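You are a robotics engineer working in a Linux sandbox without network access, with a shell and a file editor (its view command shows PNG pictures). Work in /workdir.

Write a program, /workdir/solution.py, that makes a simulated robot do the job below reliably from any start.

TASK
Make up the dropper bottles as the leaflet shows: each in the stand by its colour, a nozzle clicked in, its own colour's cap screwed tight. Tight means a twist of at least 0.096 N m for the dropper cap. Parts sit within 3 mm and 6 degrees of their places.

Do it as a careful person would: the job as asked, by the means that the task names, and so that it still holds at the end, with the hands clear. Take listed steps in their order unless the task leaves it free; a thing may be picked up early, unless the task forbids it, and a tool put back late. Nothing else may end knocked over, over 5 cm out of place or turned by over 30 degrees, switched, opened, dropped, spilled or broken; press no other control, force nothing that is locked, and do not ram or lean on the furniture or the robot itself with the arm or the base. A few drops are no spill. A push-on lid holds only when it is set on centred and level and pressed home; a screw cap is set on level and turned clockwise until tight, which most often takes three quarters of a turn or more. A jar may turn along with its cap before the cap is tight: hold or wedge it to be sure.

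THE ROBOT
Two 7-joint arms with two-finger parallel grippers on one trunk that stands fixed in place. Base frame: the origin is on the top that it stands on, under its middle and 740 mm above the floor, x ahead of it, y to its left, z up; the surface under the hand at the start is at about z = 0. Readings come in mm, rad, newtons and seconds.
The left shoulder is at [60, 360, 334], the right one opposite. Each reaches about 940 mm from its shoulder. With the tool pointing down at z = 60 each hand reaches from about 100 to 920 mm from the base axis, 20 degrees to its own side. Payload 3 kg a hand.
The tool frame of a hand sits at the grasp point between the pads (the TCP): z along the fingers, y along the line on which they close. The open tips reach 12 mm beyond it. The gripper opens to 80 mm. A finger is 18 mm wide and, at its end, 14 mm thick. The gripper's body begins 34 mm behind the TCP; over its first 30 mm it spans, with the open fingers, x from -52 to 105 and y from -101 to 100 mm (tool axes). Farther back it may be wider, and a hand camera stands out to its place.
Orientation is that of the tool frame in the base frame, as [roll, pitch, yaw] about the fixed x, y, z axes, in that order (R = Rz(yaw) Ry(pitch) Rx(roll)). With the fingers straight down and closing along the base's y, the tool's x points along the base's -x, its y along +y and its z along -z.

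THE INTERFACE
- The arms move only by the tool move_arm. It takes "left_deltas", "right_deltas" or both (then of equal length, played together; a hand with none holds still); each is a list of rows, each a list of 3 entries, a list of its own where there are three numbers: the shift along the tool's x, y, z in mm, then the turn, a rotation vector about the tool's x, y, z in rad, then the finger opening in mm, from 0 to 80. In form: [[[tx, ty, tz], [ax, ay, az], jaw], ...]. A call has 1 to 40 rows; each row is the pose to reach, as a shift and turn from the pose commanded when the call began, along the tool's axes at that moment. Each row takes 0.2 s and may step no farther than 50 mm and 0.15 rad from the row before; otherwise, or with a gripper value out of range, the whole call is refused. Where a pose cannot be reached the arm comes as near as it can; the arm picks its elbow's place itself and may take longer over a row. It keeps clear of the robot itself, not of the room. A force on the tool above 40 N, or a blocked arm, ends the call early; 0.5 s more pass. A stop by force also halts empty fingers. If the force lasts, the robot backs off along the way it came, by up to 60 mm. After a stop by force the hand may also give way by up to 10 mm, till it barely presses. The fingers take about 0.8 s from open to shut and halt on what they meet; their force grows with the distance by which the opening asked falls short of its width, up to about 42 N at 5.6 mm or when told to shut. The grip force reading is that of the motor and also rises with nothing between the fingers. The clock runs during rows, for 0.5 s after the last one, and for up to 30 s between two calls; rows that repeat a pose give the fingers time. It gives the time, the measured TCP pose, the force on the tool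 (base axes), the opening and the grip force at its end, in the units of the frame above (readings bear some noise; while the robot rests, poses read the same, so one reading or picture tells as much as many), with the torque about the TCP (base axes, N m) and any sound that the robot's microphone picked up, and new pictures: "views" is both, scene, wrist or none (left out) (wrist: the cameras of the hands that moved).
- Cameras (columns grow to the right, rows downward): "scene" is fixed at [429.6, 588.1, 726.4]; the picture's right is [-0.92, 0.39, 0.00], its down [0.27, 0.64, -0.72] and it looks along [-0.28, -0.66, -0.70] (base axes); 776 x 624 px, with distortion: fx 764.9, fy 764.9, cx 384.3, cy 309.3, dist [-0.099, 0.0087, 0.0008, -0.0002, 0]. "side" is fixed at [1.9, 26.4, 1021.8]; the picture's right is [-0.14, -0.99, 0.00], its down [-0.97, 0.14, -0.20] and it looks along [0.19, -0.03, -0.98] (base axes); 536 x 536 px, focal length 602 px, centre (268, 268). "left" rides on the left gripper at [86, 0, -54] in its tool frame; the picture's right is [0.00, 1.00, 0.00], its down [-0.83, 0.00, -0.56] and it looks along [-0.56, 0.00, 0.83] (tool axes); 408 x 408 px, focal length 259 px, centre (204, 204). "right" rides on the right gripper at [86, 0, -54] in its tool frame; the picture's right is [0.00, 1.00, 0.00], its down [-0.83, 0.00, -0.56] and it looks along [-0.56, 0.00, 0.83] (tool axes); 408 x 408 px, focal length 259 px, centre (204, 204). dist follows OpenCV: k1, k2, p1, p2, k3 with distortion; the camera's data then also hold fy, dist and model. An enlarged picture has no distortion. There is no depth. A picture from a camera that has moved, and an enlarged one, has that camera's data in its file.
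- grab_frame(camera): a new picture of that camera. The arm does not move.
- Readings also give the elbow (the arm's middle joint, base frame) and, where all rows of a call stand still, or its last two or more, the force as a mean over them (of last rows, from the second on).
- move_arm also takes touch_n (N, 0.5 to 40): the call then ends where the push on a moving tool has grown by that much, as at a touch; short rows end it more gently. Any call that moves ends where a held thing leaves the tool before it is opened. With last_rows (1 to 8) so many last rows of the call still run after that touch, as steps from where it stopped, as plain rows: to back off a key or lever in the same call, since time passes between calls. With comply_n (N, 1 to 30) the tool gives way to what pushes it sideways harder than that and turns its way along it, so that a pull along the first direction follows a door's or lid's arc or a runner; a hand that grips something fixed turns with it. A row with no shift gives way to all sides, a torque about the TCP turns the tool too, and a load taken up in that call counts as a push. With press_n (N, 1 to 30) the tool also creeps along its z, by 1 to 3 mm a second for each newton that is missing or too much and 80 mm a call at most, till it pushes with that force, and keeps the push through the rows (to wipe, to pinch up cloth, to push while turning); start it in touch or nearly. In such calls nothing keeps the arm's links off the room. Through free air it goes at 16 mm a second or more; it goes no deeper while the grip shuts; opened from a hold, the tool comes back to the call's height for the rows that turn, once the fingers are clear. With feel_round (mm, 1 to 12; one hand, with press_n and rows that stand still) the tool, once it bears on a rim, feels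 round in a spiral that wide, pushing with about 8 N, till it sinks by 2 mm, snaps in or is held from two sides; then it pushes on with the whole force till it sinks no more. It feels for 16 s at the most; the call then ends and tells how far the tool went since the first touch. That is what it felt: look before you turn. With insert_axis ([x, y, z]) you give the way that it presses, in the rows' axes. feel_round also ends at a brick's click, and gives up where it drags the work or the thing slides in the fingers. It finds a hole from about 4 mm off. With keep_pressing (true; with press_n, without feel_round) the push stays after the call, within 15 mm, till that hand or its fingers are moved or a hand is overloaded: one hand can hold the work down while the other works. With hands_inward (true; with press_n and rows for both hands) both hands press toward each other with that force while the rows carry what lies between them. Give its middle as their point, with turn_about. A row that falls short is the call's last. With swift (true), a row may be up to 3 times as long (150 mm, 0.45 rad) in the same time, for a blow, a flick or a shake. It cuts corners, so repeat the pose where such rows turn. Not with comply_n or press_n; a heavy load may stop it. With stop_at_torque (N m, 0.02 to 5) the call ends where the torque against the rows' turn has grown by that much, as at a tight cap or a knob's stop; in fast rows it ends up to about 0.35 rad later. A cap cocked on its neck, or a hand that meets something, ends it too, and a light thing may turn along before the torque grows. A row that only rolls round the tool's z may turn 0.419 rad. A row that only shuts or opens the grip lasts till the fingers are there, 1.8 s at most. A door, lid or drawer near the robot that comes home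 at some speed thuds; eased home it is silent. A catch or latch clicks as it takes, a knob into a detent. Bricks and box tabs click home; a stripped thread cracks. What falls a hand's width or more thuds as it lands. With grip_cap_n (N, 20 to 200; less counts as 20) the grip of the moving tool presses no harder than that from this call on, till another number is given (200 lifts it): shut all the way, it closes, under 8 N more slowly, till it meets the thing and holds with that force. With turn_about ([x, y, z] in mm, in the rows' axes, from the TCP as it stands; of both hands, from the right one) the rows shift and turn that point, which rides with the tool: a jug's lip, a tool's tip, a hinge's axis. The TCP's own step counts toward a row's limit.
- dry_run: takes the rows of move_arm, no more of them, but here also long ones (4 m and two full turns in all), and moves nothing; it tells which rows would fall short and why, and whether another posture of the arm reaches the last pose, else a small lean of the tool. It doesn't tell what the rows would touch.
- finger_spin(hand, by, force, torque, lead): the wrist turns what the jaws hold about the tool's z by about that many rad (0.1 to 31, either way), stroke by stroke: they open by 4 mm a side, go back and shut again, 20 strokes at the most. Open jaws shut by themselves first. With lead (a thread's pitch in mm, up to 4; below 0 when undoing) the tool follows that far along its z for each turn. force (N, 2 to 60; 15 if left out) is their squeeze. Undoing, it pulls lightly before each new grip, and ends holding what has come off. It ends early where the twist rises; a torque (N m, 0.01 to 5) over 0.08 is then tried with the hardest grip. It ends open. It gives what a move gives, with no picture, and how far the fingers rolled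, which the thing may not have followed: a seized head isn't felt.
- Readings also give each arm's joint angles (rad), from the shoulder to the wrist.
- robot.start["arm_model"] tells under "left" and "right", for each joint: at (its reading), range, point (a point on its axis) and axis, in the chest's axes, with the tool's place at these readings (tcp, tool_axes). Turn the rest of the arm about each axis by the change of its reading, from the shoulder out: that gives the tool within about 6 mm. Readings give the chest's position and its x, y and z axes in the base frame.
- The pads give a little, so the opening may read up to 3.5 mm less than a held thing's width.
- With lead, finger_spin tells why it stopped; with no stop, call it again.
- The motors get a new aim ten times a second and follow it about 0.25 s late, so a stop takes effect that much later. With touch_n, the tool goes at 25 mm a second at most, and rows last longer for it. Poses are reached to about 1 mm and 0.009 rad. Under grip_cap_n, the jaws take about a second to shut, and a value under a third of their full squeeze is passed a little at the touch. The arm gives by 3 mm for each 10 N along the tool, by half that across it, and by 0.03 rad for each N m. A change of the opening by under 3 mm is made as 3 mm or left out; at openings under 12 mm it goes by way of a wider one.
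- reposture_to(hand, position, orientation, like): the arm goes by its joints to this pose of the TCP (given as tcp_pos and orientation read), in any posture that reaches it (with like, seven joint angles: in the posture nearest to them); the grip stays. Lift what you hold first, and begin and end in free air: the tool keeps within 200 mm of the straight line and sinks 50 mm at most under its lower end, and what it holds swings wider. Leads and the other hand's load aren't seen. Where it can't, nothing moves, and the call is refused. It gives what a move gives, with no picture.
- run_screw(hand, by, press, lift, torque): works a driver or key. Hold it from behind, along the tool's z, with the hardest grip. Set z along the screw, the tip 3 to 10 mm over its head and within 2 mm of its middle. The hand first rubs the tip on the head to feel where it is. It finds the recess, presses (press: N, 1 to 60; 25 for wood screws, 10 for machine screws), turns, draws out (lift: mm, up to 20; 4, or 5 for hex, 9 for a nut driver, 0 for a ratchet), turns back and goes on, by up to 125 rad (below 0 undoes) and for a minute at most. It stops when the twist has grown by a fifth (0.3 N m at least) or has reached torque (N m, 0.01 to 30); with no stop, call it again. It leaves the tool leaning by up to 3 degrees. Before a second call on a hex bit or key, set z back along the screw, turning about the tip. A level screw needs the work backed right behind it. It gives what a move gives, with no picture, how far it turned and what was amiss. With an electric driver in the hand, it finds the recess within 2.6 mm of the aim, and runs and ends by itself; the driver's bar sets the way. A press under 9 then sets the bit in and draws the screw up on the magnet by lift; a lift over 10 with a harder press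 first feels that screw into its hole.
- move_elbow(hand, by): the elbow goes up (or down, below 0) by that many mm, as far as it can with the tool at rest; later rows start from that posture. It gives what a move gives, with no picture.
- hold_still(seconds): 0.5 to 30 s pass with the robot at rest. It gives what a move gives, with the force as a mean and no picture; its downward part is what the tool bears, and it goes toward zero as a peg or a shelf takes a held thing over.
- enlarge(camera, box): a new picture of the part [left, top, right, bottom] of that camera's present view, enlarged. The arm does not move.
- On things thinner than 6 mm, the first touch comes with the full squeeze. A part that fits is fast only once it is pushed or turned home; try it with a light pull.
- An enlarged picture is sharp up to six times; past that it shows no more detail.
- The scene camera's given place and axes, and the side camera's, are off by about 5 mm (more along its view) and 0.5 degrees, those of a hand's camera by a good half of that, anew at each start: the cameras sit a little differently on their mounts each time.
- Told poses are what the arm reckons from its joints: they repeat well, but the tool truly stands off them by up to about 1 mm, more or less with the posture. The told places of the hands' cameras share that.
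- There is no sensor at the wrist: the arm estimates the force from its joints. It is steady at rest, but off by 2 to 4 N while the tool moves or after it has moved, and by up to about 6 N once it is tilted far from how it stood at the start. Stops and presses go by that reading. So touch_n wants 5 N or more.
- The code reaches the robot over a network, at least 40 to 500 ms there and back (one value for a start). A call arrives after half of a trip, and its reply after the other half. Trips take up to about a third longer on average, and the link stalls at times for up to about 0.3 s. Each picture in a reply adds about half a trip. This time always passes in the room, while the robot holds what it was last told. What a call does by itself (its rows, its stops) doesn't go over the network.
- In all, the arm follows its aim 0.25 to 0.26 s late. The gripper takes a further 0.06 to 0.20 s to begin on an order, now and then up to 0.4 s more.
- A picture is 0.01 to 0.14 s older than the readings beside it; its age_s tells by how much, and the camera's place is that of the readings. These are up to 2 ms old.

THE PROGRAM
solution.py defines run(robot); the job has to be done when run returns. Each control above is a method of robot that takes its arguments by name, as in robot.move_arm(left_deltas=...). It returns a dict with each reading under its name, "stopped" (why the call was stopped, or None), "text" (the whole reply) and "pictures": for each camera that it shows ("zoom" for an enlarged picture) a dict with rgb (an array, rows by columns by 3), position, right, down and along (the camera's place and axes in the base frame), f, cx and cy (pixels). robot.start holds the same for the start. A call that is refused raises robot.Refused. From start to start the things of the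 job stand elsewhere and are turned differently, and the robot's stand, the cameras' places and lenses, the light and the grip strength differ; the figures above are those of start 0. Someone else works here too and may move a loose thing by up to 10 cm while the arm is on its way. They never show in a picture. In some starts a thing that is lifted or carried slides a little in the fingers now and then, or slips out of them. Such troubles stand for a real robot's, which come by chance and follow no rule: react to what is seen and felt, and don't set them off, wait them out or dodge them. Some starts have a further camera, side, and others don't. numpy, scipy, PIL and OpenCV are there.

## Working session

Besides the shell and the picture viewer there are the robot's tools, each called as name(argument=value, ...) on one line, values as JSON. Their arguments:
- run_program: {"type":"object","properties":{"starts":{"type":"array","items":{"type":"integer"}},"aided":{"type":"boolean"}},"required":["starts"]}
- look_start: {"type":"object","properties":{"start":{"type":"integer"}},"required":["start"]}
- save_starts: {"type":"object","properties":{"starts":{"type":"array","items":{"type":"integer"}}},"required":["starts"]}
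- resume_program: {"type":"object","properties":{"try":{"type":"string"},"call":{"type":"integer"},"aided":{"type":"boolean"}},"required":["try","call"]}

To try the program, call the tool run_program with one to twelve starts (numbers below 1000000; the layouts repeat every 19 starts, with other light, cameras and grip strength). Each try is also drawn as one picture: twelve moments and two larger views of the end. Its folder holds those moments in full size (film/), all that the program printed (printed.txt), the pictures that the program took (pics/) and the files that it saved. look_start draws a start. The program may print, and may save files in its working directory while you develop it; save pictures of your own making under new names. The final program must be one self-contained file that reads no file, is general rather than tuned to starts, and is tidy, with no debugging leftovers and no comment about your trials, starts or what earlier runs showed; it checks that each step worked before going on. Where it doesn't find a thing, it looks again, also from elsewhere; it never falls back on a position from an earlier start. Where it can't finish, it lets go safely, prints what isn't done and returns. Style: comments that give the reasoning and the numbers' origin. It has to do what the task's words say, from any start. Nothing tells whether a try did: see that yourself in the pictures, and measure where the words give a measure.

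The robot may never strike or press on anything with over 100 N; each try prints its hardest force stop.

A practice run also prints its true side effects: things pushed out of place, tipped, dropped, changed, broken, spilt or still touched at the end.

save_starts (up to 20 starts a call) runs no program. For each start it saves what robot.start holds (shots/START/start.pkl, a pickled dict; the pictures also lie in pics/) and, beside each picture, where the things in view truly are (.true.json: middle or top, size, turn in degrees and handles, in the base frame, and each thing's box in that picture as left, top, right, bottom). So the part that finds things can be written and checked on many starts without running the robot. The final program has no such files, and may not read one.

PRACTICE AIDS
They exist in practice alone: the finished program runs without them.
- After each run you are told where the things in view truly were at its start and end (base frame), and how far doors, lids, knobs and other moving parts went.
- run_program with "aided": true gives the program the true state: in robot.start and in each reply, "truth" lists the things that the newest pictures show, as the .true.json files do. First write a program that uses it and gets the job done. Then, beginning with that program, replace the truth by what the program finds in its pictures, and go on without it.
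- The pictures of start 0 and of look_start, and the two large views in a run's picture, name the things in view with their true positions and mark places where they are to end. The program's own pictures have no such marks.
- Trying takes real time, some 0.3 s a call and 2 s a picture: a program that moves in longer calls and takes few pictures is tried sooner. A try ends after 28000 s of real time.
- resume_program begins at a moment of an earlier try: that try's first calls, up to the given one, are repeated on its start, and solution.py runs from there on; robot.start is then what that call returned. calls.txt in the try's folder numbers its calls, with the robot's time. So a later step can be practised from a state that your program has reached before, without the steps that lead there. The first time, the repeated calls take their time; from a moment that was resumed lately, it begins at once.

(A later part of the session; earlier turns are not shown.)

```bash
cd /workdir && cat src/p5_find.py
```

```text
# ---------------------------------------------------------------- finding things on the table

CELL = 3.       # side of a cell in the plan of the table
MATCH = 0.55    # the least score of a part: true ones reach 0.6 to 0.95, chance likenesses seldom 0.5
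PLAN = np.stack(np.meshgrid(np.arange(0, 760, CELL), np.arange(-660, 661, CELL), [0.], indexing='ij'), -1)[:, :, 0]


def plans(views, colour, height):
    """Each view's likeness map laid on the plan at that height; masked where the view does not show it."""
    layers = []
    for view in views:
        pixels = view.project(PLAN + (0, 0, height))
        layers.append(np.ma.array(sample(cv2.blur(view.likeness(colour), (5, 5)), pixels), mask=~view.shows(pixels)))
    return np.ma.stack(layers)


def oblong(plan, half, angles):
    """Where an oblong with these half sides stands out most from a rim round it: the contrast, and its pose."""
    reach = int(np.hypot(*half) / CELL) + 8
    cells = CELL * corners(*[np.arange(-reach, reach + 1)] * 2, [0]).reshape(2 * reach + 1, -1, 3)
    best = -1, None
    for angle in angles:
        distance = Block(turn(Z * angle), (*half, 1000)).distance(cells)
        inner, rim = (distance < -2) & (distance > -16), (distance > 3) & (distance < 15)
        scores = cv2.filter2D(plan.astype(np.float32), -1, inner / inner.sum() - rim / rim.sum())
        if scores.max() > best[0]:
            best = scores.max(), shift(*PLAN.reshape(-1, 3)[scores.argmax()]) @ turn(Z * angle)
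    return best


def covered(blocks, margin):
    """The cells of the plan that lie under these blocks or within the margin of them."""
    cells = np.zeros(PLAN.shape[:2], bool)
    for block in blocks:
        cells |= block.distance(PLAN + (0, 0, block.place[2, 3])) < margin
    return cells


def peaks(plan, free, count):
    """The plan's clearest spots of a part's size among the free cells. Stripes of 57 mm or more are none."""
    plan = cv2.GaussianBlur(plan.astype(np.float32), (0, 0), 4 / CELL)
    plan = plan - np.maximum(*(cv2.morphologyEx(plan, cv2.MORPH_OPEN, np.ones(line)) for line in ((1, 25), (25, 1))))
    tops = (plan == cv2.dilate(plan, np.ones((9, 9)))) & (plan > 0.12) & free
    return PLAN[tops][np.argsort(-plan[tops])[:count]]


class Clutter:
    """Whatever else is not bare table, as columns as high as the storage box (159 mm); used like a block."""
    HEIGHT = 165.

    def __init__(self, cells):
        cells = cv2.morphologyEx(cells.astype(np.uint8), cv2.MORPH_OPEN,
                                 cv2.getStructuringElement(cv2.MORPH_ELLIPSE, (19, 19)))
        self.distances = CELL * cv2.distanceTransform(1 - cells, cv2.DIST_L2, 5)

    def distance(self, points):
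        cells = np.clip(np.round((points[..., :2] - PLAN[0, 0, :2]) / CELL), 0, np.array(PLAN.shape[:2]) - 1).astype(int)
        return np.hypot(self.distances[cells[..., 0], cells[..., 1]], np.maximum(points[..., 2] - self.HEIGHT, 0))


def find_leaflet(views):
    """The leaflet, from the strip of table that it hides. It faces the robot; the blue lid is no part of it."""
    plan = (plans(views, 'any', 0) - plans(views, 'blue', 0)).min(0).filled(0) * (np.abs(PLAN[..., 1]) < 540)
    contrast, place = oblong(plan, (100, LEAFLET_HALF), np.radians(np.arange(-24, 25, 1.5)))
    if contrast < 0.3:
        raise Trouble('the leaflet is not to be seen')
    place, _ = fit(views, LEAFLET, place @ shift(-100), reach=12)
    return Thing('leaflet', fit(views, LEAFLET, place, reach=4)[0])


def tints(views, points):
    """For each colour, how much of it the views show at these points."""
    shown = [(view, view.project(points)[view.shows(view.project(points))]) for view in views]
    return np.array([np.concatenate([[0]] + [sample(view.likeness(colour), pixels) for view, pixels in shown
                                             if len(pixels)]).mean() for colour in COLOURS])


def find_stand(views, free, known=None):
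    """The stand, and the colours of its dots along its x. Its oblong fits two ways round; the dots tell which."""
    plan = (plans(views, 'any', STAND_HEIGHT) - plans(views, 'wood', STAND_HEIGHT)).min(0).filled(0) * free
    contrast, place = oblong(plan, STAND_HALF, np.radians(np.arange(0, 180, 3)))
    ways = []
    for way in (place, place @ turn(Z * np.pi)):
        way, _ = fit(views, STAND, way, reach=6)
        dots = np.array([tints(views, carry(way, ring(4, STAND_HEIGHT) + (k * PITCH, DOT_Y, 0))) for k in (-1, 0, 1)])
        ways += [(dots[range(3), [COLOURS.index(colour) for colour in order]].min(), order, way)
                 for order in ([known] if known else itertools.permutations(COLOURS))]
    tint, order, place = max(ways, key=first)
    if contrast < 0.4 or tint < 0.15:
        raise Trouble('the stand with its three dots is not to be seen')
    return Thing('stand', fit(views, STAND, place)[0]), order


def find_holder(views, free):
    contrast, place = oblong(plans(views, 'wood', HOLDER_HEIGHT).mean(0).filled(0) * free, HOLDER_HALF,
                             np.radians(np.arange(0, 180, 4)))
    return Thing('holder', fit(views, HOLDER, place, reach=5)[0]) if contrast > 0.4 else None


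def attitudes(kind, spot, fixtures):
    """The ways in which a part may rest near a spot: lists of poses, each with whether it leans."""
    around, up = np.arange(24) * np.pi / 12, np.pi / 2
    gaps = [(thing.blocks()[0].distance(np.r_[spot[:2], 8]), thing) for thing in fixtures]
    levels = [round(2 * thing.middle[2]) for gap, thing in gaps if gap < 0] + [0] * all(gap > -12 for gap, _ in gaps)
    ways = []
    for level in levels:
        turns = {'bottle': ((around[:6], up), (around, 0)), 'cap': ((around[:12], 0), ([0], up)),
                 'nozzle': ((around, NOZZLE_RISE), ([0], up))}[kind]
        ways += [([resting(kind, spot, level, azimuth, rise) for azimuth in azimuths], False) for azimuths, rise in turns]
    if kind == 'nozzle' and HOLDER_HEIGHT in levels:
        ways[1] = [resting(kind, spot, HOLDER_HEIGHT - PLUG_LENGTH, 0, up)], False      # its plug in a hole
    if kind != 'bottle' and any(-12 < gap < 20 for gap, _ in gaps):
        ways += [([resting(kind, spot, 0, azimuth, rise) for azimuth in around], True) for rise in (-0.7, 0.2, 0.6)]
    return ways


def spread_of(thing):
    """How far a resting part may be off its guessed pose: x, y, z and the turns about them."""
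    if thing.leans:
        return 30, 30, 5, 0.4, 0.4, 1
    return 30, 30, 0.3, 0.005, 0.005, float(thing.kind == 'bottle' or abs(thing.axis[2]) < 0.9)


def paint(view, thing):
    """The likeness map of a part. A bottle has white labels and a white neck."""
    white = view.likeness('white')
    if thing.kind == 'nozzle':
        return white
    return np.maximum(view.likeness(thing.colour), white) if thing.kind == 'bottle' else view.likeness(thing.colour)


def seen_in(views, thing, blocks):
    """The views that show most of a part, those that look most steeply on it first."""
    points = carry(thing.place, np.vstack(thing.shape.pieces)[::13])
    good = [view for view in views if (view.shows(view.project(points)) & ~view.hidden(points, blocks)).mean() > 0.7]
    return sorted(good, key=lambda view: -unit(view.eye - thing.middle)[2])


def score(views, thing, blocks):
    """From 0 to 1, the mean of how well a part's area and its outline match the views."""
    area = np.mean([sweep(view, paint(view, thing), thing.shape, [thing.place], 0)[0][0] for view in views])
    return (area + support(views, thing.shape, thing.place, blocks)) / 2


def refit(views, thing, blocks):
    """A resting part fitted anew. One that was taken to lean, but turns out to lie flat, is laid flat."""
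    place, _ = fit(views, thing.shape, thing.place, spread_of(thing), 4, blocks)
    thing = Thing(thing.kind, place, thing.colour, thing.leans)
    flat = thing.laid_flat()
    if thing.leans and angle_between(flat.axis, thing.axis) < 0.12 and abs(flat.middle[2] - thing.middle[2]) < 2:
        return refit(views, flat, blocks)
    return thing


def identify(views, kind, colour, spot, fixtures, radius=14):
    """The best score of such a part near the spot, and the part. Leaning is rare, so it has to match better."""
    blocks = blocks_of(fixtures)
    best = 0, None
    for places, leans in attitudes(kind, spot, fixtures):
        guess = Thing(kind, places[0], colour, leans)
        shown = seen_in(views, guess, blocks if not leans else ())[:3]
        for match, place in sweep(shown[0], paint(shown[0], guess), guess.shape, places, radius)[:2] if shown else ():
            if match > 0.3:
                thing = refit(shown, Thing(kind, place, colour, leans), blocks)
                best = max(best, (score(shown, thing, blocks) - 0.04 * thing.leans, thing), key=first)
    return best


def right_way_round(views, cap):
    """A cap's pose with its z toward the closed end: inside its rim the open end is darker by a fifth or more."""
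    votes = 0
    for view, end in itertools.product(views, (-1, 1)):
        rim, bore = (view.project(carry(cap.place, ring(radius, end * CAP_HALF))) for radius in (11, 4))
        facing = end * cap.axis @ unit(view.eye - cap.middle - end * CAP_HALF * cap.axis)
        if facing > 0.15 and view.shows(rim).all():
            rim, bore = (np.log(np.median(sample(view.rgb, pixels).max(1)) + 8.) for pixels in (rim, bore))
            votes -= end * facing ** 2 * np.clip(rim - bore - 0.2, -0.2, 0.2)
    return cap.place @ turn(Y * np.pi) if votes < 0 else cap.place


def find_parts(views, free, fixtures, wanted):
    """The loose parts: for each (kind, colour) in wanted the best match that no better one overlaps."""
    found = []
    solid = plans(views, 'any', 14).min(0).filled(0)
    for colour in COLOURS:
        for spot in peaks(solid * plans(views, colour, 14).mean(0).filled(0), free, 4):
            found += [identify(views, kind, colour, spot, fixtures) for kind in ('bottle', 'cap')
                      if (kind, colour) in wanted]
    if ('nozzle', None) in wanted:
        white = np.max([plans(views, 'white', height).mean(0).filled(0) for height in (8, 22)], 0)
        free = free & ~covered(blocks_of(thing for match, thing in found if match > MATCH), 4)
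        found += [identify(views, 'nozzle', None, spot, fixtures) for spot in peaks(white, free, 12)]
    parts, wanted = [], list(wanted)
    for match, thing in sorted(found, key=first, reverse=True):
        if (match > MATCH and (thing.kind, thing.colour) in wanted
                and all(block.distance(thing.middle) > 3 for block in blocks_of(parts))):
            wanted.remove((thing.kind, thing.colour))
            if thing.kind == 'cap':
                thing.place = right_way_round(views, thing)
            parts.append(thing)
    return parts


STEPS = ('bottle', 'nozzle', 'cap')
# Height of each part's origin over the table when it is in place. A tight cap's rim is 12.8 mm under the mouth.
MOUTH = POCKET_FLOOR + BOTTLE_HEIGHT
SEAT_HEIGHT = {'bottle': POCKET_FLOOR, 'nozzle': MOUTH, 'cap': MOUTH - 12.8 + CAP_HALF}
# The robot's mast, which leans back, with its foot and bracket; and the mounting plates of the arms.
ROBOT = [post(shift(z=100) @ turn(-0.15 * Y), 24, 0, 1000), post(shift(), 54, 0, 75), Block(shift(-20, 0, 86), (96, 31, 19)),
         Block(shift(20, 360), (85, 98, 25), 30), Block(shift(20, -360), (85, 98, 25), 30)]


class Table:
    """What is where, and how many of the steps each colour has had."""

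    def __init__(self):
        self.leaflet = self.clutter = self.stand = self.holder = self.dots = None
        self.parts = []
        self.stage = dict.fromkeys(COLOURS, 0)

    @property
    def fixtures(self):
        return [thing for thing in (self.stand, self.holder) if thing]

    def seat(self, kind, colour):
        return self.stand.place @ shift((self.dots.index(colour) - 1) * PITCH, POCKET_Y, SEAT_HEIGHT[kind])

    def things(self, *but):
        """All things on the table, but for these and for those in the pockets of these colours."""
        fitted = [Thing(kind, self.seat(kind, colour), colour) for colour in COLOURS if colour not in but
                  for kind in STEPS[:self.stage[colour]]]
        return [thing for thing in self.fixtures + fitted + self.parts if thing not in but]

    def blocks(self, *but):
        return ROBOT + ([self.clutter] + blocks_of([self.leaflet] + self.things(*but)) if self.leaflet else [])

    def filled(self, kind):
        """The table as it will be when all parts of that kind are in place, without the loose parts."""
        table = copy.copy(self)
        table.parts, table.stage = [], dict.fromkeys(COLOURS, STEPS.index(kind) + 1)
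        return table

    def takers(self, part):
        """The colours that still need this part."""
        return [colour for colour in COLOURS if part.colour in (colour, None) and part.kind in STEPS[self.stage[colour]:]]

    def wanted(self):
        return [(kind, None if kind == 'nozzle' else colour) for colour in COLOURS for kind in STEPS[self.stage[colour]:]]

    def missing(self):
        """The parts that are still needed, but have not been found."""
        return list(Counter(self.wanted()) - Counter((part.kind, part.colour) for part in self.parts))

    def read(self, views):
        """Take everything anew from views of the whole table."""
        leaflet = find_leaflet(views)
        behind = covered([Block(leaflet.place @ shift(200), (200, LEAFLET_HALF, 1))], 8)
        robot = covered(ROBOT[1:] + [post(shift(60, y), 80, 0, 330) for y in (-360, 360)], 4)
        free = ~behind & ~robot & (PLAN[..., 0] < leaflet.place[0, 3] + 200)
        self.stand, self.dots = find_stand(views, free, self.dots)
        self.holder = find_holder(views, free)
        # The table shows through the box's walls, so the box counts by its lid.
        cells = (plans(views, 'any', 0).min(0).filled(1) > 0.4) & ~behind & ~robot & ~covered(blocks_of(self.fixtures), 8)
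        self.leaflet, self.clutter = leaflet, Clutter(cells | (plans(views, 'blue', 155).min(0).filled(0) > 0.4))
        free &= (self.clutter.distances > 9) & ~covered(self.stand.blocks(), 2)
        before, self.parts = self.parts, find_parts(views, free, self.fixtures, self.wanted())
        for k, part in enumerate(self.parts):   # what has not moved keeps its pose, which may come from a closer look
            for old in before:
                along = part.axis @ old.axis
                if (str(old) == str(part) and np.linalg.norm(old.middle - part.middle) < 2.5
                        and (abs(along) if part.kind == 'cap' else along) > 0.99):
                    self.parts[k] = old
```

```bash
cd /workdir && cat src/p6_plan.py
```

```text
# ---------------------------------------------------------------- planning

STANDOFF = 90.      # a straight approach along the fingers begins this far back
SKIM = 1.           # the fingertips stay this far over what a part lies on
LIFT = 40.          # enough to clear the stand, the holder and whatever lies beside the part
# A part is put in by a grasp from the top along its axis: the TCP's height in the part's frame, and the width there.
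# The fingertips end 0.8 mm over the nozzle's flange, at the cap's middle, and 16 mm over the stand for a bottle.
TOP_GRASP = {'nozzle': (FLANGE_HEIGHT + TIP + 0.8, 2 * NOZZLE_RADIUS), 'cap': (13.5, 2 * CAP_RADIUS),
             'bottle': (50., 2 * BOTTLE_HALF)}
# A lying part is taken by its lower end, to leave the top to the other hand: the height that the fingers stay under
# in the part's frame, how deep they reach beside the axis, the width there, and the slants that keep the hands apart.
END_GRASP = {'nozzle': (-1, 6, 2 * PLUG_RADIUS, (0, -0.27)), 'cap': (-1, 12, 2 * CAP_RADIUS, (0, -0.25, -0.45)),
             'bottle': (28, 12, 2 * BOTTLE_HALF, (0, -0.3))}
# How far over its seat a part hovers, so that it does not hide the seat, and where it is about to go in.
HOVER = {'bottle': 70., 'nozzle': 35., 'cap': 60.}
ENTRY = {'bottle': 27., 'nozzle': 13., 'cap': 17.}

# use: 'fit' if the part can be put in with this grasp, 'give' if it can be handed over, 'move' if only set down again.
# hold: the tool's pose in the part's frame. Costs have no unit; at 5 or so a thing is only just possible.
Grasp = namedtuple('Grasp', 'use hold width opening cost')
Way = namedtuple('Way', 'cost arm grasp joints')
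DIRECT, ANY = ('fit', 'give'), ('fit', 'give', 'move')


def top_hold(kind, roll=0., pitch=0.):
    return shift(z=TOP_GRASP[kind][0]) @ turn(Z * roll) @ turn(Y * (np.pi + pitch))


def rolls(kind):
    return np.linspace(0, 2 * np.pi, 4 if kind == 'bottle' else 24, endpoint=False)


def pinch(part, height, skew, lean):
    """A hold over that point of a part's axis, with the fingers across the axis but for the skew, and leaning.

    The TCP stays 4 mm short of the axis, and farther if the fingertips would come too near what the part lies on.
    """
    tool = shift(*carry(part.place, (0, 0, height))) @ turn(Z * (part.azimuth + skew)) @ turn(Y * (np.pi + lean))
    tips = tool[2, 3] + TIP * tool[2, 2] - FINGER_HALF * abs(tool[2, 0])
    return inverse(part.place) @ tool @ shift(z=min((tips - max(part.lowest, 0) - SKIM) / abs(tool[2, 2]), -4))


def direct_grasps(part):
    """The grasps of a resting part that lead on to its seat: use, hold, width and cost."""
    kind, rise = part.kind, np.arcsin(np.clip(part.axis[2], -1, 1))
    if rise > 1.4:
        for roll, pitch in itertools.product(rolls(kind), np.arange(-3, 4) * 0.25 if kind == 'bottle' else [0]):
            yield 'fit', top_hold(kind, roll, pitch), TOP_GRASP[kind][1], 4 * abs(pitch)
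        for roll in np.arange(12) * np.pi / 6 if kind == 'bottle' else ():      # by the neck, from any side
            yield 'fit', shift(z=26) @ top_hold(kind, roll), 2 * NECK_RADIUS, 4
    elif rise < -1.4 and kind == 'cap':
        for roll in rolls(kind):
            yield 'give', turn(Y * np.pi) @ top_hold(kind, roll), 2 * CAP_RADIUS, 0
    elif not part.leans:
        limit, depth, width, slants = END_GRASP[kind]
        for slant in slants:
            height = limit - FINGER_HALF / np.cos(slant) - depth * abs(np.tan(slant))
            yield 'give', pinch(part, height, 0, slant - rise), width, 6 * abs(slant)


def moving_grasps(part):
    """To get a part out of a tight spot, it may be pinched across, lengthwise or, if it is a nozzle, in between."""
    if part.kind == 'bottle' and part.axis[2] > 0.5:
        return
    points = np.vstack([np.linspace(piece[:-48], piece[48:], 12).reshape(-1, 3)[::2] for piece in part.shape.pieces])
    count = 12 if part.kind == 'nozzle' or abs(part.axis[2]) > 0.9 else 4
    for skew, lean, aside in itertools.product(np.arange(count) * 2 * np.pi / count, np.arange(-2, 3) * 0.2, (-4, 0, 4)):
        hold = pinch(part, FLANGE_HEIGHT if part.kind == 'nozzle' else part.shape.middle[2], skew, lean) @ shift(aside)
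        x, y, _ = carry(inverse(hold), points).T
        y = y[np.abs(x) < FINGER_HALF + 1.5]
        if len(y) and np.ptp(y) < 60:
            yield 'move', hold @ shift(y=y.min() + np.ptp(y) / 2), np.ptp(y), 3 * abs(np.sin(skew)) + 2 * abs(lean) + abs(aside) / 8


def grasps(part, uses):
    """All grasps for these uses, whether or not there is room: with 6 mm of play a side, or with 3 if need be."""
    found = itertools.chain(direct_grasps(part), moving_grasps(part) if 'move' in uses else ())
    return [Grasp(use, hold, width, width + play, cost + extra)
            for use, hold, width, cost in found if use in uses for play, extra in ((12, 0), (6, 1.5))]


def hand_room(arm, tools, openings, blocks):
    """Room round the fingers and round the rest of the hand. The fingertips may skim the table."""
    fingers, hand = placed(tools, finger_points(openings)), placed(tools, HAND_POINTS)
    blocks = blocks + [arm.base]
    return (np.where(fingers[..., 2].min(1) > SKIM / 2, clearance(fingers, blocks), -1),
            np.minimum(clearance(hand, blocks), hand[..., 2].min(1)))


def arm_room(arm, joints, blocks):
    balls, radii = arm.chain.balls(joints)
    return np.minimum(clearance(balls, blocks, radii), (balls[..., 2] - radii).min(1))


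def postures(arm, paths, openings, blocks):
    """For short paths of tool poses (path, pose): the joints at the last pose and a cost, infinite if it can't be done.

    The fingers need 1.5 mm, since they go where things were measured closely; hand and arm need 4 mm.
    """
    paths = np.asarray(paths)
    openings = np.broadcast_to(openings, len(paths))
    joints, costs, strain = np.zeros((len(paths), 7)), np.zeros(len(paths)), np.zeros(len(paths))
    for tools in paths.swapaxes(0, 1):
        alive = np.isfinite(costs)
        if alive.any():
            fingers, hand = hand_room(arm, tools[alive], openings[alive], blocks)
            tight = 6 * (1 - np.minimum(fingers, 6) / 6) + 4 * (1 - np.minimum(hand, 16) / 16)
            costs[alive] = np.where((fingers > 1.5) & (hand > 4), np.maximum(costs[alive], tight), np.inf)
    for step, tools in enumerate(paths.swapaxes(0, 1)):
        alive = np.isfinite(costs)
        if alive.any():
            joints[alive], reached = arm.chain.solve(tools[alive], joints[alive] if step else None)
            spare = np.minimum(joints - arm.chain.low, arm.chain.high - joints).min(1)[alive]
            strain[alive] = np.maximum(strain[alive], 5 * (1 - spare / 0.35))
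            costs[alive] += np.where(reached & (spare > 0.08) & (arm_room(arm, joints[alive], blocks) > 4), 0, np.inf)
    return joints, costs + strain


def approach_path(tool):
    return [tool, shift(z=LIFT) @ tool, tool @ shift(z=-20), tool @ shift(z=-50), tool @ shift(z=-STANDOFF)]


def ways_to_take(arm, part, options, blocks):
    """Those of the grasps that the arm has room for, each with its posture at the standoff."""
    if not options:
        return []
    joints, costs = postures(arm, [approach_path(part.place @ grasp.hold) for grasp in options],
                             [grasp.opening for grasp in options], blocks)
    return [Way(cost + grasp.cost + 0.2 * np.abs(posture - arm.home).max(), arm, grasp, posture)
            for grasp, posture, cost in zip(options, joints, costs) if np.isfinite(cost)]


def way_to_seat(arm, kind, hold, seat, blocks):
    """The best turn of a part about its seat's axis: the cost, the turn and the posture in which it hovers."""
    turns = np.array([turn(Z * roll) for roll in rolls(kind)])
    paths = [[tool, tool @ shift(z=-60), shift(z=ENTRY[kind]) @ tool, shift(z=HOVER[kind]) @ tool]
             for tool in seat @ turns @ hold]
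    joints, costs = postures(arm, paths, TOP_GRASP[kind][1] + 14, blocks)
    # A cap is to be turned clockwise, which lowers the last joint. Otherwise the less that joint moves the better.
    costs += 0.1 * np.abs(joints[:, 6] - (arm.chain.high[6] if kind == 'cap' else arm.joints[6]))
    return min(zip(costs, turns, joints), key=first)


def free_roll(arm, blocks):
    """How far the open hand can roll back and forth about its z, within the last joint's range and clear of things."""
    spans = []
    for sign, spare in ((-1, arm.chain.high[6] - arm.joints[6]), (1, arm.joints[6] - arm.chain.low[6])):
        angles = np.arange(0, max(spare - 0.3, 0.01), 0.1)
        fingers, hand = hand_room(arm, [arm.tool @ turn(Z * sign * angle) for angle in angles], [44] * len(angles), blocks)
        spans.append(angles[max(np.cumprod((fingers > 1.5) & (hand > 6)).sum() - 1, 0)])
    return spans


def meeting(giver, taker, near, blocks):
    """Where to hand the giver's load over: both postures and the taker's hold.

    The hands lean toward each other by the same angle. Low is best, since a part that slips then does not roll far.
    """
    part, hold = giver.load
    behind = -hold[:3, 2]
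    rise = np.pi / 2 - angle_between(behind, Z) / 2
    end_on = behind[2] < -0.9
    side = np.arctan2(*hold[1::-1, 0] if end_on else behind[1::-1])     # this side of the part is turned up
    # Crossed fingers straighten a nozzle both ways; thicker parts leave room only for parallel ones.
    crossings = (np.pi / 2, -np.pi / 2) if part.kind == 'nozzle' or end_on else (0,)
    places = np.array([aimed(spot, heading(taker.side * np.pi / 2 + skew, rise), Z) @ turn(-Z * side)
                       for spot in corners((270, 330, 390), np.arange(-280, 281, 70), (110, 160, 230, 320))
                       for skew in (-0.5, 0, 0.5)])
    tools = places @ hold
    giving, costs = postures(giver, np.stack([tools @ shift(z=-60), tools], 1), giver.opening + 10, blocks + [taker.base])
    costs += places[:, 2, 3] / 25 + sum(np.linalg.norm(places[:, :2, 3] - spot[:2], axis=1) for spot in near) / 150
    best = np.argsort(costs)[:80]
    options = []
    for grasp in (top_hold(part.kind, side + crossing) for crossing in crossings):
        tools = places[best] @ grasp
        taking, more = postures(taker, np.stack([tools, tools @ shift(z=-STANDOFF)], 1), TOP_GRASP[part.kind][1] + 12,
                                blocks + [giver.base])
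        more += tools[:, 0, 0] < -0.5       # a camera that faces the robot has no pale leaflet behind the part
        options += zip(costs[best] + more, giving[best], taking, itertools.repeat(grasp))
    cost, *found = min(options, key=first)
    if not np.isfinite(cost):
        raise Trouble(f'there is no room to hand the {part} over')
    return found


def ways_to_put(arm, part, hold, opening, blocks):
    """Free places for a part as it now rests, roomy and near ones first: its pose there, and the posture over it."""
    spots = corners(np.arange(220, 461, 40), np.arange(-360, 361, 40), [10])
    low, high = (clearance(spots[:, None] + (0, 0, z), blocks, enough=150.) for z in (0, 60))
    costs = np.maximum(70 - low, 0) / 8 + (150 - high) / 20 + np.linalg.norm(spots - part.middle, axis=1) / 150
    level = shift(-part.middle[0], -part.middle[1], -part.lowest) @ part.place
    for spot in spots[low > 45][np.argsort(costs[low > 45])][:20]:
        places = [shift(*spot[:2]) @ turn(Z * angle) @ level for angle in np.arange(8) * np.pi / 4]
        paths = [np.roll(approach_path(place @ hold), -2, 0) for place in places]      # ends over the place
        joints, strain = postures(arm, paths, opening, blocks)
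        yield from ((places[k], joints[k]) for k in np.argsort(strain) if strain[k] < 4)


def leg(arm, start, end, upright):
    """Postures and tool poses on the way by the joints, in steps that fit a row. upright: an axis to keep vertical."""
    count = int((np.abs(end - start) / ([0.055] * 4 + [0.13] * 3)).sum()) + 2
    joints = np.linspace(start, end, count)
    tools = arm.chain.forward(joints)[0]
    if upright is not None:
        for tool in tools:
            tool[:3, :3] = turn(np.cross(tool[:3, :3] @ upright, Z))[:3, :3] @ tool[:3, :3]
    return joints, tools


def route(arm, goal, blocks):
    """The lowest way to a posture that keeps 25 mm of room, or near its ends as much as those have.

    Gives its legs, and whether the load is to be kept upright on them.
    """
    ends = np.array([arm.joints, goal])
    tools = arm.chain.forward(ends)[0]
    load, upright = np.zeros((1, 3)), None
    if arm.load:
        part, hold = arm.load
        load = carry(inverse(hold), np.vstack(part.shape.pieces)[::5])
        if part.kind == 'bottle' and min((tool @ inverse(hold))[2, 2] for tool in tools) > 0.95:
            upright = inverse(hold)[:3, 2]      # an open bottle is carried level
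    options = []
    for arch, height in itertools.product((0, 0.25, 0.5, None), (0, 130, 180, 250, 340)):
        raised, reached = arm.chain.solve([shift(z=max(height - tool[2, 3], 0)) @ tool for tool in tools], ends)
        used = reached & (height > tools[:, 2, 3] + 10)
        if height and not used.any():
            continue
        # Between the raised ends the way may arch, with the shoulder leaning back, or lead by the home posture.
        middle = np.where(used[:, None], raised, ends).mean(0)
        vias = [arm.home] if arch is None else [middle - arch * np.eye(7)[1]] if arch else []
        stops = [ends[0], *raised[:1][used[:1]], *vias, *raised[1:][used[1:]], goal]
        legs = [leg(arm, start, end, upright) for start, end in zip(stops, stops[1:])]
        joints, poses = (np.concatenate(column) for column in zip(*legs))
        points = placed(poses, np.vstack([finger_points(arm.opening)[0], HAND_POINTS, load]))
        room = np.min([clearance(points, blocks + [arm.base]), points[..., 2].min(1), arm_room(arm, joints, blocks)], 0)
        gone = np.r_[0, np.cumsum(np.linalg.norm(np.diff(points, axis=0), axis=2).max(1))]
        slack = (room - np.minimum(25, np.minimum(room[0] + gone / 8, room[-1] + (gone[-1] - gone) / 8) - 3)).min()
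        if slack >= 0:
            return legs, upright is not None
        if room.min() > min(room[0], room[-1], 8) - 1:
            options.append((slack, legs))
    if not options:
        raise Trouble(f'there is no free way for the {arm.name} arm')
    return max(options, key=first)[1], upright is not None
```

```bash
cd /workdir && cat src/p7_job.py
```

```text
# ---------------------------------------------------------------- the job

GRIP = 25.          # N: holds every part firmly and does not squash the thin cap
TOUCH = 10.         # N: well over the 2 to 4 N by which the force reading drifts
GIVE = 0.3          # mm by which the arm gives for each N along the tool
TWIST = 0.3         # N m: three times what counts as tight, and clear of the torque reading's noise
# Poses for looking over the table (x, y on the arm's own side, z, tilt); the second pair if the first is not enough.
LOOKOUTS = (((350, 360, 400, 0.55), (350, 80, 400, 0.42)), ((450, 240, 400, 0.65), (270, -30, 340, 0.4)))


class Job:
    def __init__(self, robot):
        readings = dict(robot.start, whole=robot.start['pictures'])
        self.arms = [Arm(robot, name, readings) for name in ('left', 'right')]
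        self.table = Table()
        self.failures = []      # tool poses at which a grasp has failed
        self.pending = None     # the colour whose next part may be on its seat, but is not known to be home

    # ------------------------------------------------------------ getting about

    def other(self, arm):
        return self.arms[arm is self.arms[0]]

    def idle(self, arm):
        """The other arm's blocks while it waits at home."""
        return self.other(arm).blocks(self.other(arm).home)

    def travel(self, arm, goal):
        if np.abs(goal - arm.joints).max() < 0.05:
            return
        other = self.other(arm)
        blocks = self.table.blocks() + other.blocks(other.joints) + (other.held.blocks() if other.load else [])
        legs, level = route(arm, goal, blocks)
        for joints, tools in legs:
            if level:
                arm.follow(tools)
            else:
                arm.repose(joints[-1])

    def park(self, arm):
        self.travel(arm, arm.home)

    def clear(self):
        """From any state: both hands empty and at home."""
        for arm in self.arms:
            arm.load = arm.load if arm.opening > 3 else None
            arm.withdraw()
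        for arm in sorted(self.arms, key=lambda arm: bool(arm.load)):
            if arm.load:
                self.put_down(arm)
            if self.table.leaflet is None and arm.tool[2, 3] < 390:     # nothing is known yet: straight up, over all
                arm.move(shift(-20, 0, 400 - arm.tool[2, 3]) @ arm.tool)
            self.park(arm)

    # ------------------------------------------------------------ looking

    def survey(self):
        views = []
        for lookouts in LOOKOUTS:
            for arm in self.arms:
                for x, y, z, tilt in lookouts:
                    self.travel(arm, arm.chain.solve([pointing_down(x, arm.side * y, z, tilt)])[0][0])
                    if arm.mount is MOUNT:
                        arm.calibrate()
                    arm.grip(80)
                    views.append(arm.panorama())
                self.park(arm)
            try:
                self.table.read(views)
            except Trouble:
                if lookouts is LOOKOUTS[-1]:
                    raise
                continue
            if self.pending:
                self.resume(self.pending)
            if not self.table.missing():
                return

    def measure_fixtures(self, arm, part):
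        """Where the fingers will pass close by the stand or the holder, the survey is not exact enough."""
        for thing in self.table.fixtures:
            if thing.blocks()[0].distance(part.middle) < 40:
                blocks = blocks_of(self.table.things(thing))
                thing.place, _ = fit([arm.look(part.middle, 70)], thing.shape, thing.place, (2, 2, 0, 0, 0, 0.02), 3, blocks)

    def measure_resting(self, part, views, radius=8):
        """Fit a resting part to the views of an approach. The newest has to show it, since it may have been moved."""
        blocks = blocks_of(self.table.things(part))
        found = refit(views, part, blocks)
        match = score(views[-1:], found, blocks)
        if len(views) == 1:     # from close by, it may turn out to rest in another way
            better, other = identify(views, part.kind, part.colour, part.middle, self.table.fixtures, radius)
            if better > match + 0.08:
                match, found = better, other
        if match < MATCH - 0.1:
            raise Trouble(f'the {part} is no longer where it was')
        turned = part.kind == 'cap' and found.axis @ part.axis < 0     # its outline is the same both ways round
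        part.place, part.leans = found.place @ turn(Y * np.pi * turned), found.leans
        if part.kind == 'cap':
            part.place = right_way_round(views, part)

    def measure_held(self, holder, views):
        """Fit the holder's load. The pads fix it along their y, but it may have slid or swung between them."""
        part, axes = holder.held, holder.tool[:3, :3]
        blocks = hand_blocks(holder.tool, holder.opening)
        best = 0, None
        for x, z, swing in [(0, 0, 0), *itertools.product((0, -4, 4), (0, -5, 5), (0, -0.2, 0.2))]:
            start = holder.tool @ shift(x, 0, z) @ turn(Y * swing) @ inverse(holder.load[1])
            place, match = fit(views, part.shape, start, (3, 1, 3, 0.02, 0.1, 0.02), 3, blocks, axes)
            best = max(best, (match, place), key=first)
            if match > 0.7:
                break
        if best[0] < 0.4:
            raise Trouble(f'the {part} is not to be seen in the {holder.name} hand')
        return best[1]

    def measure_seat(self, arm, kind, colour):
        """Where a part has to go: by the stand for a bottle, else by the bottle's neck or its nozzle."""
        seat, stand = self.table.seat(kind, colour), self.table.stand
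        if kind == 'bottle':
            views = [arm.look(stand.middle, 125), arm.look(seat[:3, 3] + (0, 0, STAND_HEIGHT), 50)]
            place, match = fit(views, STAND, stand.place, reach=5, blocks=blocks_of(self.table.things(stand) + [arm.held]))
            if match < 0.4:
                raise Trouble('the stand is no longer where it was')
            stand.place = place
            return self.table.seat(kind, colour)
        below = STEPS[STEPS.index(kind) - 1]
        place = self.look_at_seat(arm, below, colour, self.table.seat(below, colour), 3, 0)
        if place is None:
            raise Trouble(f'the {colour} {below} is no longer in its place')
        return shift(*place[:2, 3] - seat[:2, 3]) @ seat

    def look_at_seat(self, arm, kind, colour, seat, aside, over):
        """The pose of a part that may be so far beside and over its seat; None if it does not show there."""
        shape = NECK if kind == 'bottle' else SHAPES[kind]
        blocks = blocks_of(self.table.things(colour) + ([arm.held] if arm.load else []))
        if kind == 'nozzle':
            blocks.append(post(seat, NECK_RADIUS, -20, 0))
        view = arm.look(carry(seat, shape.middle + Z * over / 2), shape.radius + 8 + over / 2)
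        place, match = max((fit([view], shape, shift(z=z) @ seat, (aside, aside, over, 0, 0, 0), 3, blocks)
                            for z in range(0, over + 1, 4)), key=lambda found: found[1])
        return place if match > 0.35 else None

    # ------------------------------------------------------------ choosing what to do

    def ways(self, part, uses, table):
        """The ways in which either arm can take a part, cheapest first. What has failed before costs more."""
        options, found = grasps(part, uses), []
        for arm in self.arms:
            for way in ways_to_take(arm, part, options, table.blocks(part) + self.idle(arm)):
                gaps = (apart(part.place @ way.grasp.hold, tool) for tool in self.failures)
                found.append(way._replace(cost=way.cost + 3 * sum(far < 10 and angle < 0.3 for far, angle in gaps)))
        return sorted(found, key=first)

    def seating(self, arm, kind, hold, colour):
        blocks = self.table.filled(kind).blocks(colour) + self.idle(arm)
        return way_to_seat(arm, kind, hold, self.table.seat(kind, colour), blocks)

    def direct(self, part, table):
        """The best way to put a part in without setting it down between: cost, way and colour; or None."""
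        best = np.inf, None, None
        ways = self.ways(part, DIRECT, table)
        for colour in self.table.takers(part):
            for way in ways:
                if way.cost + 1 > best[0]:
                    break
                fitter, hold = ((way.arm, way.grasp.hold) if way.grasp.use == 'fit' else
                                (self.other(way.arm), top_hold(part.kind)))
                best = min(best, (way.cost + self.seating(fitter, part.kind, hold, colour)[0], way, colour), key=first)
        return best if best[0] < np.inf else None

    def advance(self):
        """Do the next thing. Parts in tight spots are moved out first, while the stand is still empty."""
        table = self.table
        kind = STEPS[min(table.stage.values())]
        for part in table.parts:
            if not self.direct(part, table.filled(part.kind)) and self.relocate(part):
                return
        due = [part for part in table.parts if part.kind == kind]
        if not due:
            raise Trouble(f'no loose {kind} is to be seen')
        plans = [(*plan, part) for part in due if (plan := self.direct(part, table))]
        if plans:
            _, way, colour, part = min(plans, key=first)
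            self.take(part, way)
            self.put_in(way.arm if way.grasp.use == 'fit' else self.hand_over(way.arm, colour), colour)
            return
        for part in sorted(table.parts, key=lambda part: np.linalg.norm(part.middle - due[0].middle)):
            if self.relocate(part):     # the parts are in each other's way
                return
        raise Trouble(f'there is no way to take the {due[0]}')

    # ------------------------------------------------------------ handling parts

    def take(self, part, way):
        """Go in along the fingers and look three times on the way; grip the part and lift it."""
        arm, grasp, views = way.arm, way.grasp, []
        self.park(self.other(arm))
        self.travel(arm, way.joints)
        arm.grip(grasp.opening)
        arm.exit, goal = arm.tool, part.place @ grasp.hold
        self.measure_fixtures(arm, part)
        for back in (STANDOFF, 45, 16):
            arm.settle(goal @ shift(z=-back), touch_n=TOUCH)
            views.append(arm.look(part.middle, part.shape.radius + 5 + back / 10))
            self.measure_resting(part, views)
            alike = [option for option in grasps(part, [grasp.use])
                     if abs(option.opening - arm.jaw) < 1.5 and apart(part.place @ option.hold, goal)[1] < 0.12]
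            ways = ways_to_take(arm, part, alike, self.table.blocks(part) + self.idle(arm))
            if not ways:
                arm.withdraw()
                raise Changed(f'the {part} cannot be taken as planned')
            grasp = min(ways, key=first).grasp
            goal = part.place @ grasp.hold
        self.failures.append(goal)
        arm.settle(goal @ shift(z=-10), touch_n=TOUCH)
        arm.settle(goal, touch_n=TOUCH)
        self.close(arm, part, grasp.width if grasp.use in DIRECT else None)
        self.table.parts.remove(part)
        arm.load, arm.exit = (part, grasp.hold), shift(z=LIFT) @ goal
        arm.withdraw()
        arm.rest()
        self.failures.pop()

    def close(self, arm, part, width):
        """Grip a part. The pads give, so the opening reads up to 3.5 mm less than its width."""
        opening = arm.jaw
        arm.grip(0, GRIP)
        if arm.opening < 4 or (width and not width - 3.5 < arm.opening < width + 1.5):
            arm.grip(opening)
            raise Trouble(f'the {arm.name} hand did not get hold of the {part}')

    def release(self, arm):
        arm.load = None
        arm.grip(arm.opening + 10)

    def lower(self, arm, goal):
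        """Lower the load until it touches, or to 3 mm under the goal. Gives the height left over the goal."""
        arm.play(arm.line(shift(z=-3) @ goal, 4), touch_n=8)
        arm.rest()
        return arm.tool[2, 3] - goal[2, 3]

    def good_place(self, arm, part, hold, opening):
        """A free place from which the part can later be put in, with the posture over it; or None."""
        later = self.table.filled(part.kind)
        later.parts = [other for other in self.table.parts if other is not part]
        for place, joints in itertools.islice(ways_to_put(arm, part, hold, opening, later.blocks() + self.idle(arm)), 48):
            plan = self.direct(part.at(place).laid_flat() if part.leans else part.at(place), later)
            if plan and plan[0] < 6:
                return place, joints
        return None

    def relocate(self, part):
        """Move a part to a good place. False if there is no way to."""
        ways = self.ways(part, ANY, self.table)
        for way in ways[:1] + [way for way in ways if way.arm is not ways[0].arm][:1] + ways[4:20:6]:
            if self.good_place(way.arm, part, way.grasp.hold, way.grasp.opening):
                self.take(part, way)
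                self.put_down(way.arm)
                return True
        return False

    def put_down(self, arm):
        """Set the load down as it rested before, and look where it has come to rest."""
        part, hold = arm.load
        self.park(self.other(arm))
        found = (self.good_place(arm, part, hold, arm.opening + 12)
                 or next(ways_to_put(arm, part, hold, arm.opening + 12, self.table.blocks() + self.idle(arm)), None))
        if not found:
            raise Trouble(f'there is no free place for the {part}')
        place, joints = found
        self.travel(arm, joints)
        self.lower(arm, place @ hold)
        self.release(arm)
        arm.exit = arm.tool @ shift(z=-STANDOFF)
        arm.withdraw()
        part = part.at(place)
        self.table.parts.append(part)
        self.measure_resting(part, [arm.look(part.middle, part.shape.radius + 30)], 25)

    def hand_over(self, giver, colour):
        """The other hand takes the load by its top, again with three looks on the way in. Gives that hand."""
        taker, part = self.other(giver), giver.load[0]
        near = giver.tool[:3, 3], self.table.seat(part.kind, colour)[:3, 3]
        giving, taking, hold = meeting(giver, taker, near, self.table.blocks())
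        width, views = TOP_GRASP[part.kind][1], []
        self.travel(giver, giving)
        taker.grip(width + 12)
        self.travel(taker, taking)
        taker.exit = taker.tool
        for back in (STANDOFF, 45, 16):
            taker.settle(giver.held.place @ hold @ shift(z=-back), touch_n=TOUCH)
            views.append(taker.look(giver.held.middle, part.shape.radius + 5 + back / 10))
            giver.load = part, inverse(self.measure_held(giver, views)) @ giver.tool
        taker.settle(giver.held.place @ hold @ shift(z=-10), touch_n=TOUCH)
        taker.settle(giver.held.place @ hold, touch_n=TOUCH)
        self.close(taker, part, width)
        self.release(giver)
        taker.load = part.at(shift(*taker.tool[:2, 3])), hold       # from now on it would be set down upright
        for arm in (taker, giver):
            arm.exit = arm.tool @ shift(z=-60)
        taker.withdraw()
        giver.withdraw()
        self.park(giver)
        return taker

    # ------------------------------------------------------------ putting parts in

    def put_in(self, arm, colour):
        part, hold = arm.load
        kind, self.pending = part.kind, colour
        cost, spin, joints = self.seating(arm, kind, hold, colour)
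        if not np.isfinite(cost):
            raise Trouble(f'the {arm.name} arm cannot bring the {part} to its seat')
        self.travel(arm, joints)
        for attempt in range(4):
            hold = inverse(self.measure_held(arm, [arm.look(arm.held.middle, part.shape.radius + 8)])) @ arm.tool
            arm.load = part, hold
            seat = self.measure_seat(arm, kind, colour)
            goal = seat @ spin @ hold
            arm.exit = shift(z=HOVER[kind]) @ goal
            arm.settle(shift(z=ENTRY[kind]) @ goal, touch_n=TOUCH)
            if attempt >= 2:    # it has missed twice by sight alone
                arm.step([shift()] * 10, press_n=8, feel_round=3)
            if kind == 'nozzle':
                entered = self.press(arm)
            else:               # a cap rests on its thread 8 mm over its seat, or on the nozzle's flange, which centres it
                entered = self.lower(arm, shift(z=8 * (kind == 'cap')) @ goal) < 8
            if entered:
                self.release(arm)
                self.finish(arm, kind, colour, seat)
                return
            arm.withdraw()
        raise Trouble(f'the {part} does not go in')

    def press(self, arm):
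        """Push a nozzle down in steps of 2 mm, with the fingertips on its flange. False if it has not entered.

        It snaps in from 3 mm over its seat. On the neck's rim it stays over 5 mm, and then 30 N is enough.
        """
        idle, arm.sounds = arm.force[2], ''
        for _ in range(30):
            stopped = arm.play([shift(z=-2) @ arm.tool])['stopped']
            arm.rest()
            push, height = arm.force[2] - idle, arm.tool[2, 3] - TIP - FLANGE_HEIGHT - MOUTH
            home = 'snap' in arm.sounds or height < 1
            if stopped or push > (20 if home else 30 if height > 5 else 45):
                break
        arm.play([shift(z=GIVE * max(push, 0)) @ arm.tool])
        return home or height <= 5

    def screw(self, arm, colour, seat):
        """Turn a cap clockwise, stroke by stroke, until the twist has stopped it twice and it is all the way down.

        The square pocket keeps the bottle from turning; pressing down keeps the stand from turning.
        """
        stops = 0
        for stroke in range(24):
            arm.grip(40)
            back, _ = free_roll(arm, self.table.blocks(colour) + self.idle(arm))
            if back > 0.2:
                arm.step([turn(-Z * angle) for angle in np.arange(back, 0, -0.35)[::-1]])
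            place = self.look_at_seat(arm, 'cap', colour, seat, 0.7, 16)
            if place is None:
                raise Trouble(f'the {colour} cap is not on its bottle')
            height = place[2, 3] - seat[2, 3]
            if stops >= 2 and height < 1.5:
                return
            arm.settle(aimed(seat[:3, 3] + Z * (height + TOP_GRASP['cap'][0]), -Z, arm.tool[:3, 0]), touch_n=TOUCH)
            _, forth = free_roll(arm, self.table.blocks(colour) + self.idle(arm))
            arm.grip(0, 28)
            if arm.opening < 2 * CAP_RADIUS - 4:
                raise Trouble(f'the {arm.name} hand did not get hold of the {colour} cap')
            # The pitch is 3 mm. The last 3 rad go slowly, since a stop takes effect a quarter of a second late.
            fast = np.clip(height / 3 * 2 * np.pi - 3, 0, forth) * (stops == 0)
            angles = np.r_[np.arange(0.2, fast, 0.2), np.arange(fast + 0.06, forth, 0.06)]
            stopped = False
            for done, part in zip(np.r_[0, angles[39::40]], np.split(angles, range(40, len(angles), 40))):
                stopped = stopped or arm.step([turn(Z * (angle - done)) for angle in part], stop_at_torque=TWIST,
                                              press_n=16 if stroke else 6)['stopped']
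            stops = stops + 1 if stopped else 0
            if stops > 4:
                break
        arm.grip(40)
        raise Trouble(f'the {colour} cap does not go down on its thread')

    def finish(self, arm, kind, colour, seat):
        """With the open hand round a part on its seat: finish the step, draw back and see that the part is home."""
        if kind == 'cap':
            self.screw(arm, colour, seat)
        arm.withdraw()
        place = self.look_at_seat(arm, kind, colour, seat, 1.5 if kind == 'bottle' else 0.7, 4)
        if place is None or np.abs(place[:3, 3] - seat[:3, 3]).max() > (3 if kind == 'bottle' else 2):
            raise Trouble(f'the {colour} {kind} is not home')
        self.table.stage[colour] += 1
        self.pending = None

    def resume(self, colour):
        """After trouble, a part that is not on the table may be on its seat: look, and finish it there."""
        kind = STEPS[self.table.stage[colour]]
        if (kind, None if kind == 'nozzle' else colour) in self.table.missing():
            hold, (_, width) = top_hold(kind), TOP_GRASP[kind]
            cost, spin, joints, arm = min(((*self.seating(arm, kind, hold, colour), arm) for arm in self.arms), key=first)
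            if not np.isfinite(cost):
                raise Trouble(f'neither arm reaches the seat of the {colour} {kind}')
            arm.grip(width + 14)
            self.travel(arm, joints)
            seat = self.table.seat(kind, colour)
            place = self.look_at_seat(arm, kind, colour, seat, 2, 16)
            if place is not None:
                seat, arm.exit = shift(*place[:2, 3] - seat[:2, 3]) @ seat, arm.tool
                if kind != 'bottle':
                    arm.settle(place @ spin @ hold, touch_n=TOUCH)
                if kind == 'nozzle':
                    self.close(arm, kind, width)
                    self.press(arm)
                    self.release(arm)
                self.finish(arm, kind, colour, seat)
            self.park(arm)
        self.pending = None

    def work(self):
        self.clear()
        self.survey()
        for _ in range(30):     # nine parts, some of them moved first
            if not self.table.wanted():
                return
            try:
                self.advance()
            except Changed as change:
                print(f'{change}; planning anew')
        raise Trouble('the work does not get on')


def run(robot):
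    job = Job(robot)
    for _ in range(12):
        try:
            job.work()
            break
        except Trouble as trouble:
            print(f'{trouble}; looking again')
    for _ in range(3):
        try:
            job.clear()
            break
        except Trouble as trouble:
            print(trouble)
    left = [f'{colour} {kind}' for colour in COLOURS for kind in STEPS[job.table.stage[colour]:]]
    print('Not done: ' + ', '.join(left) if left else 'All three bottles are made up.')
```

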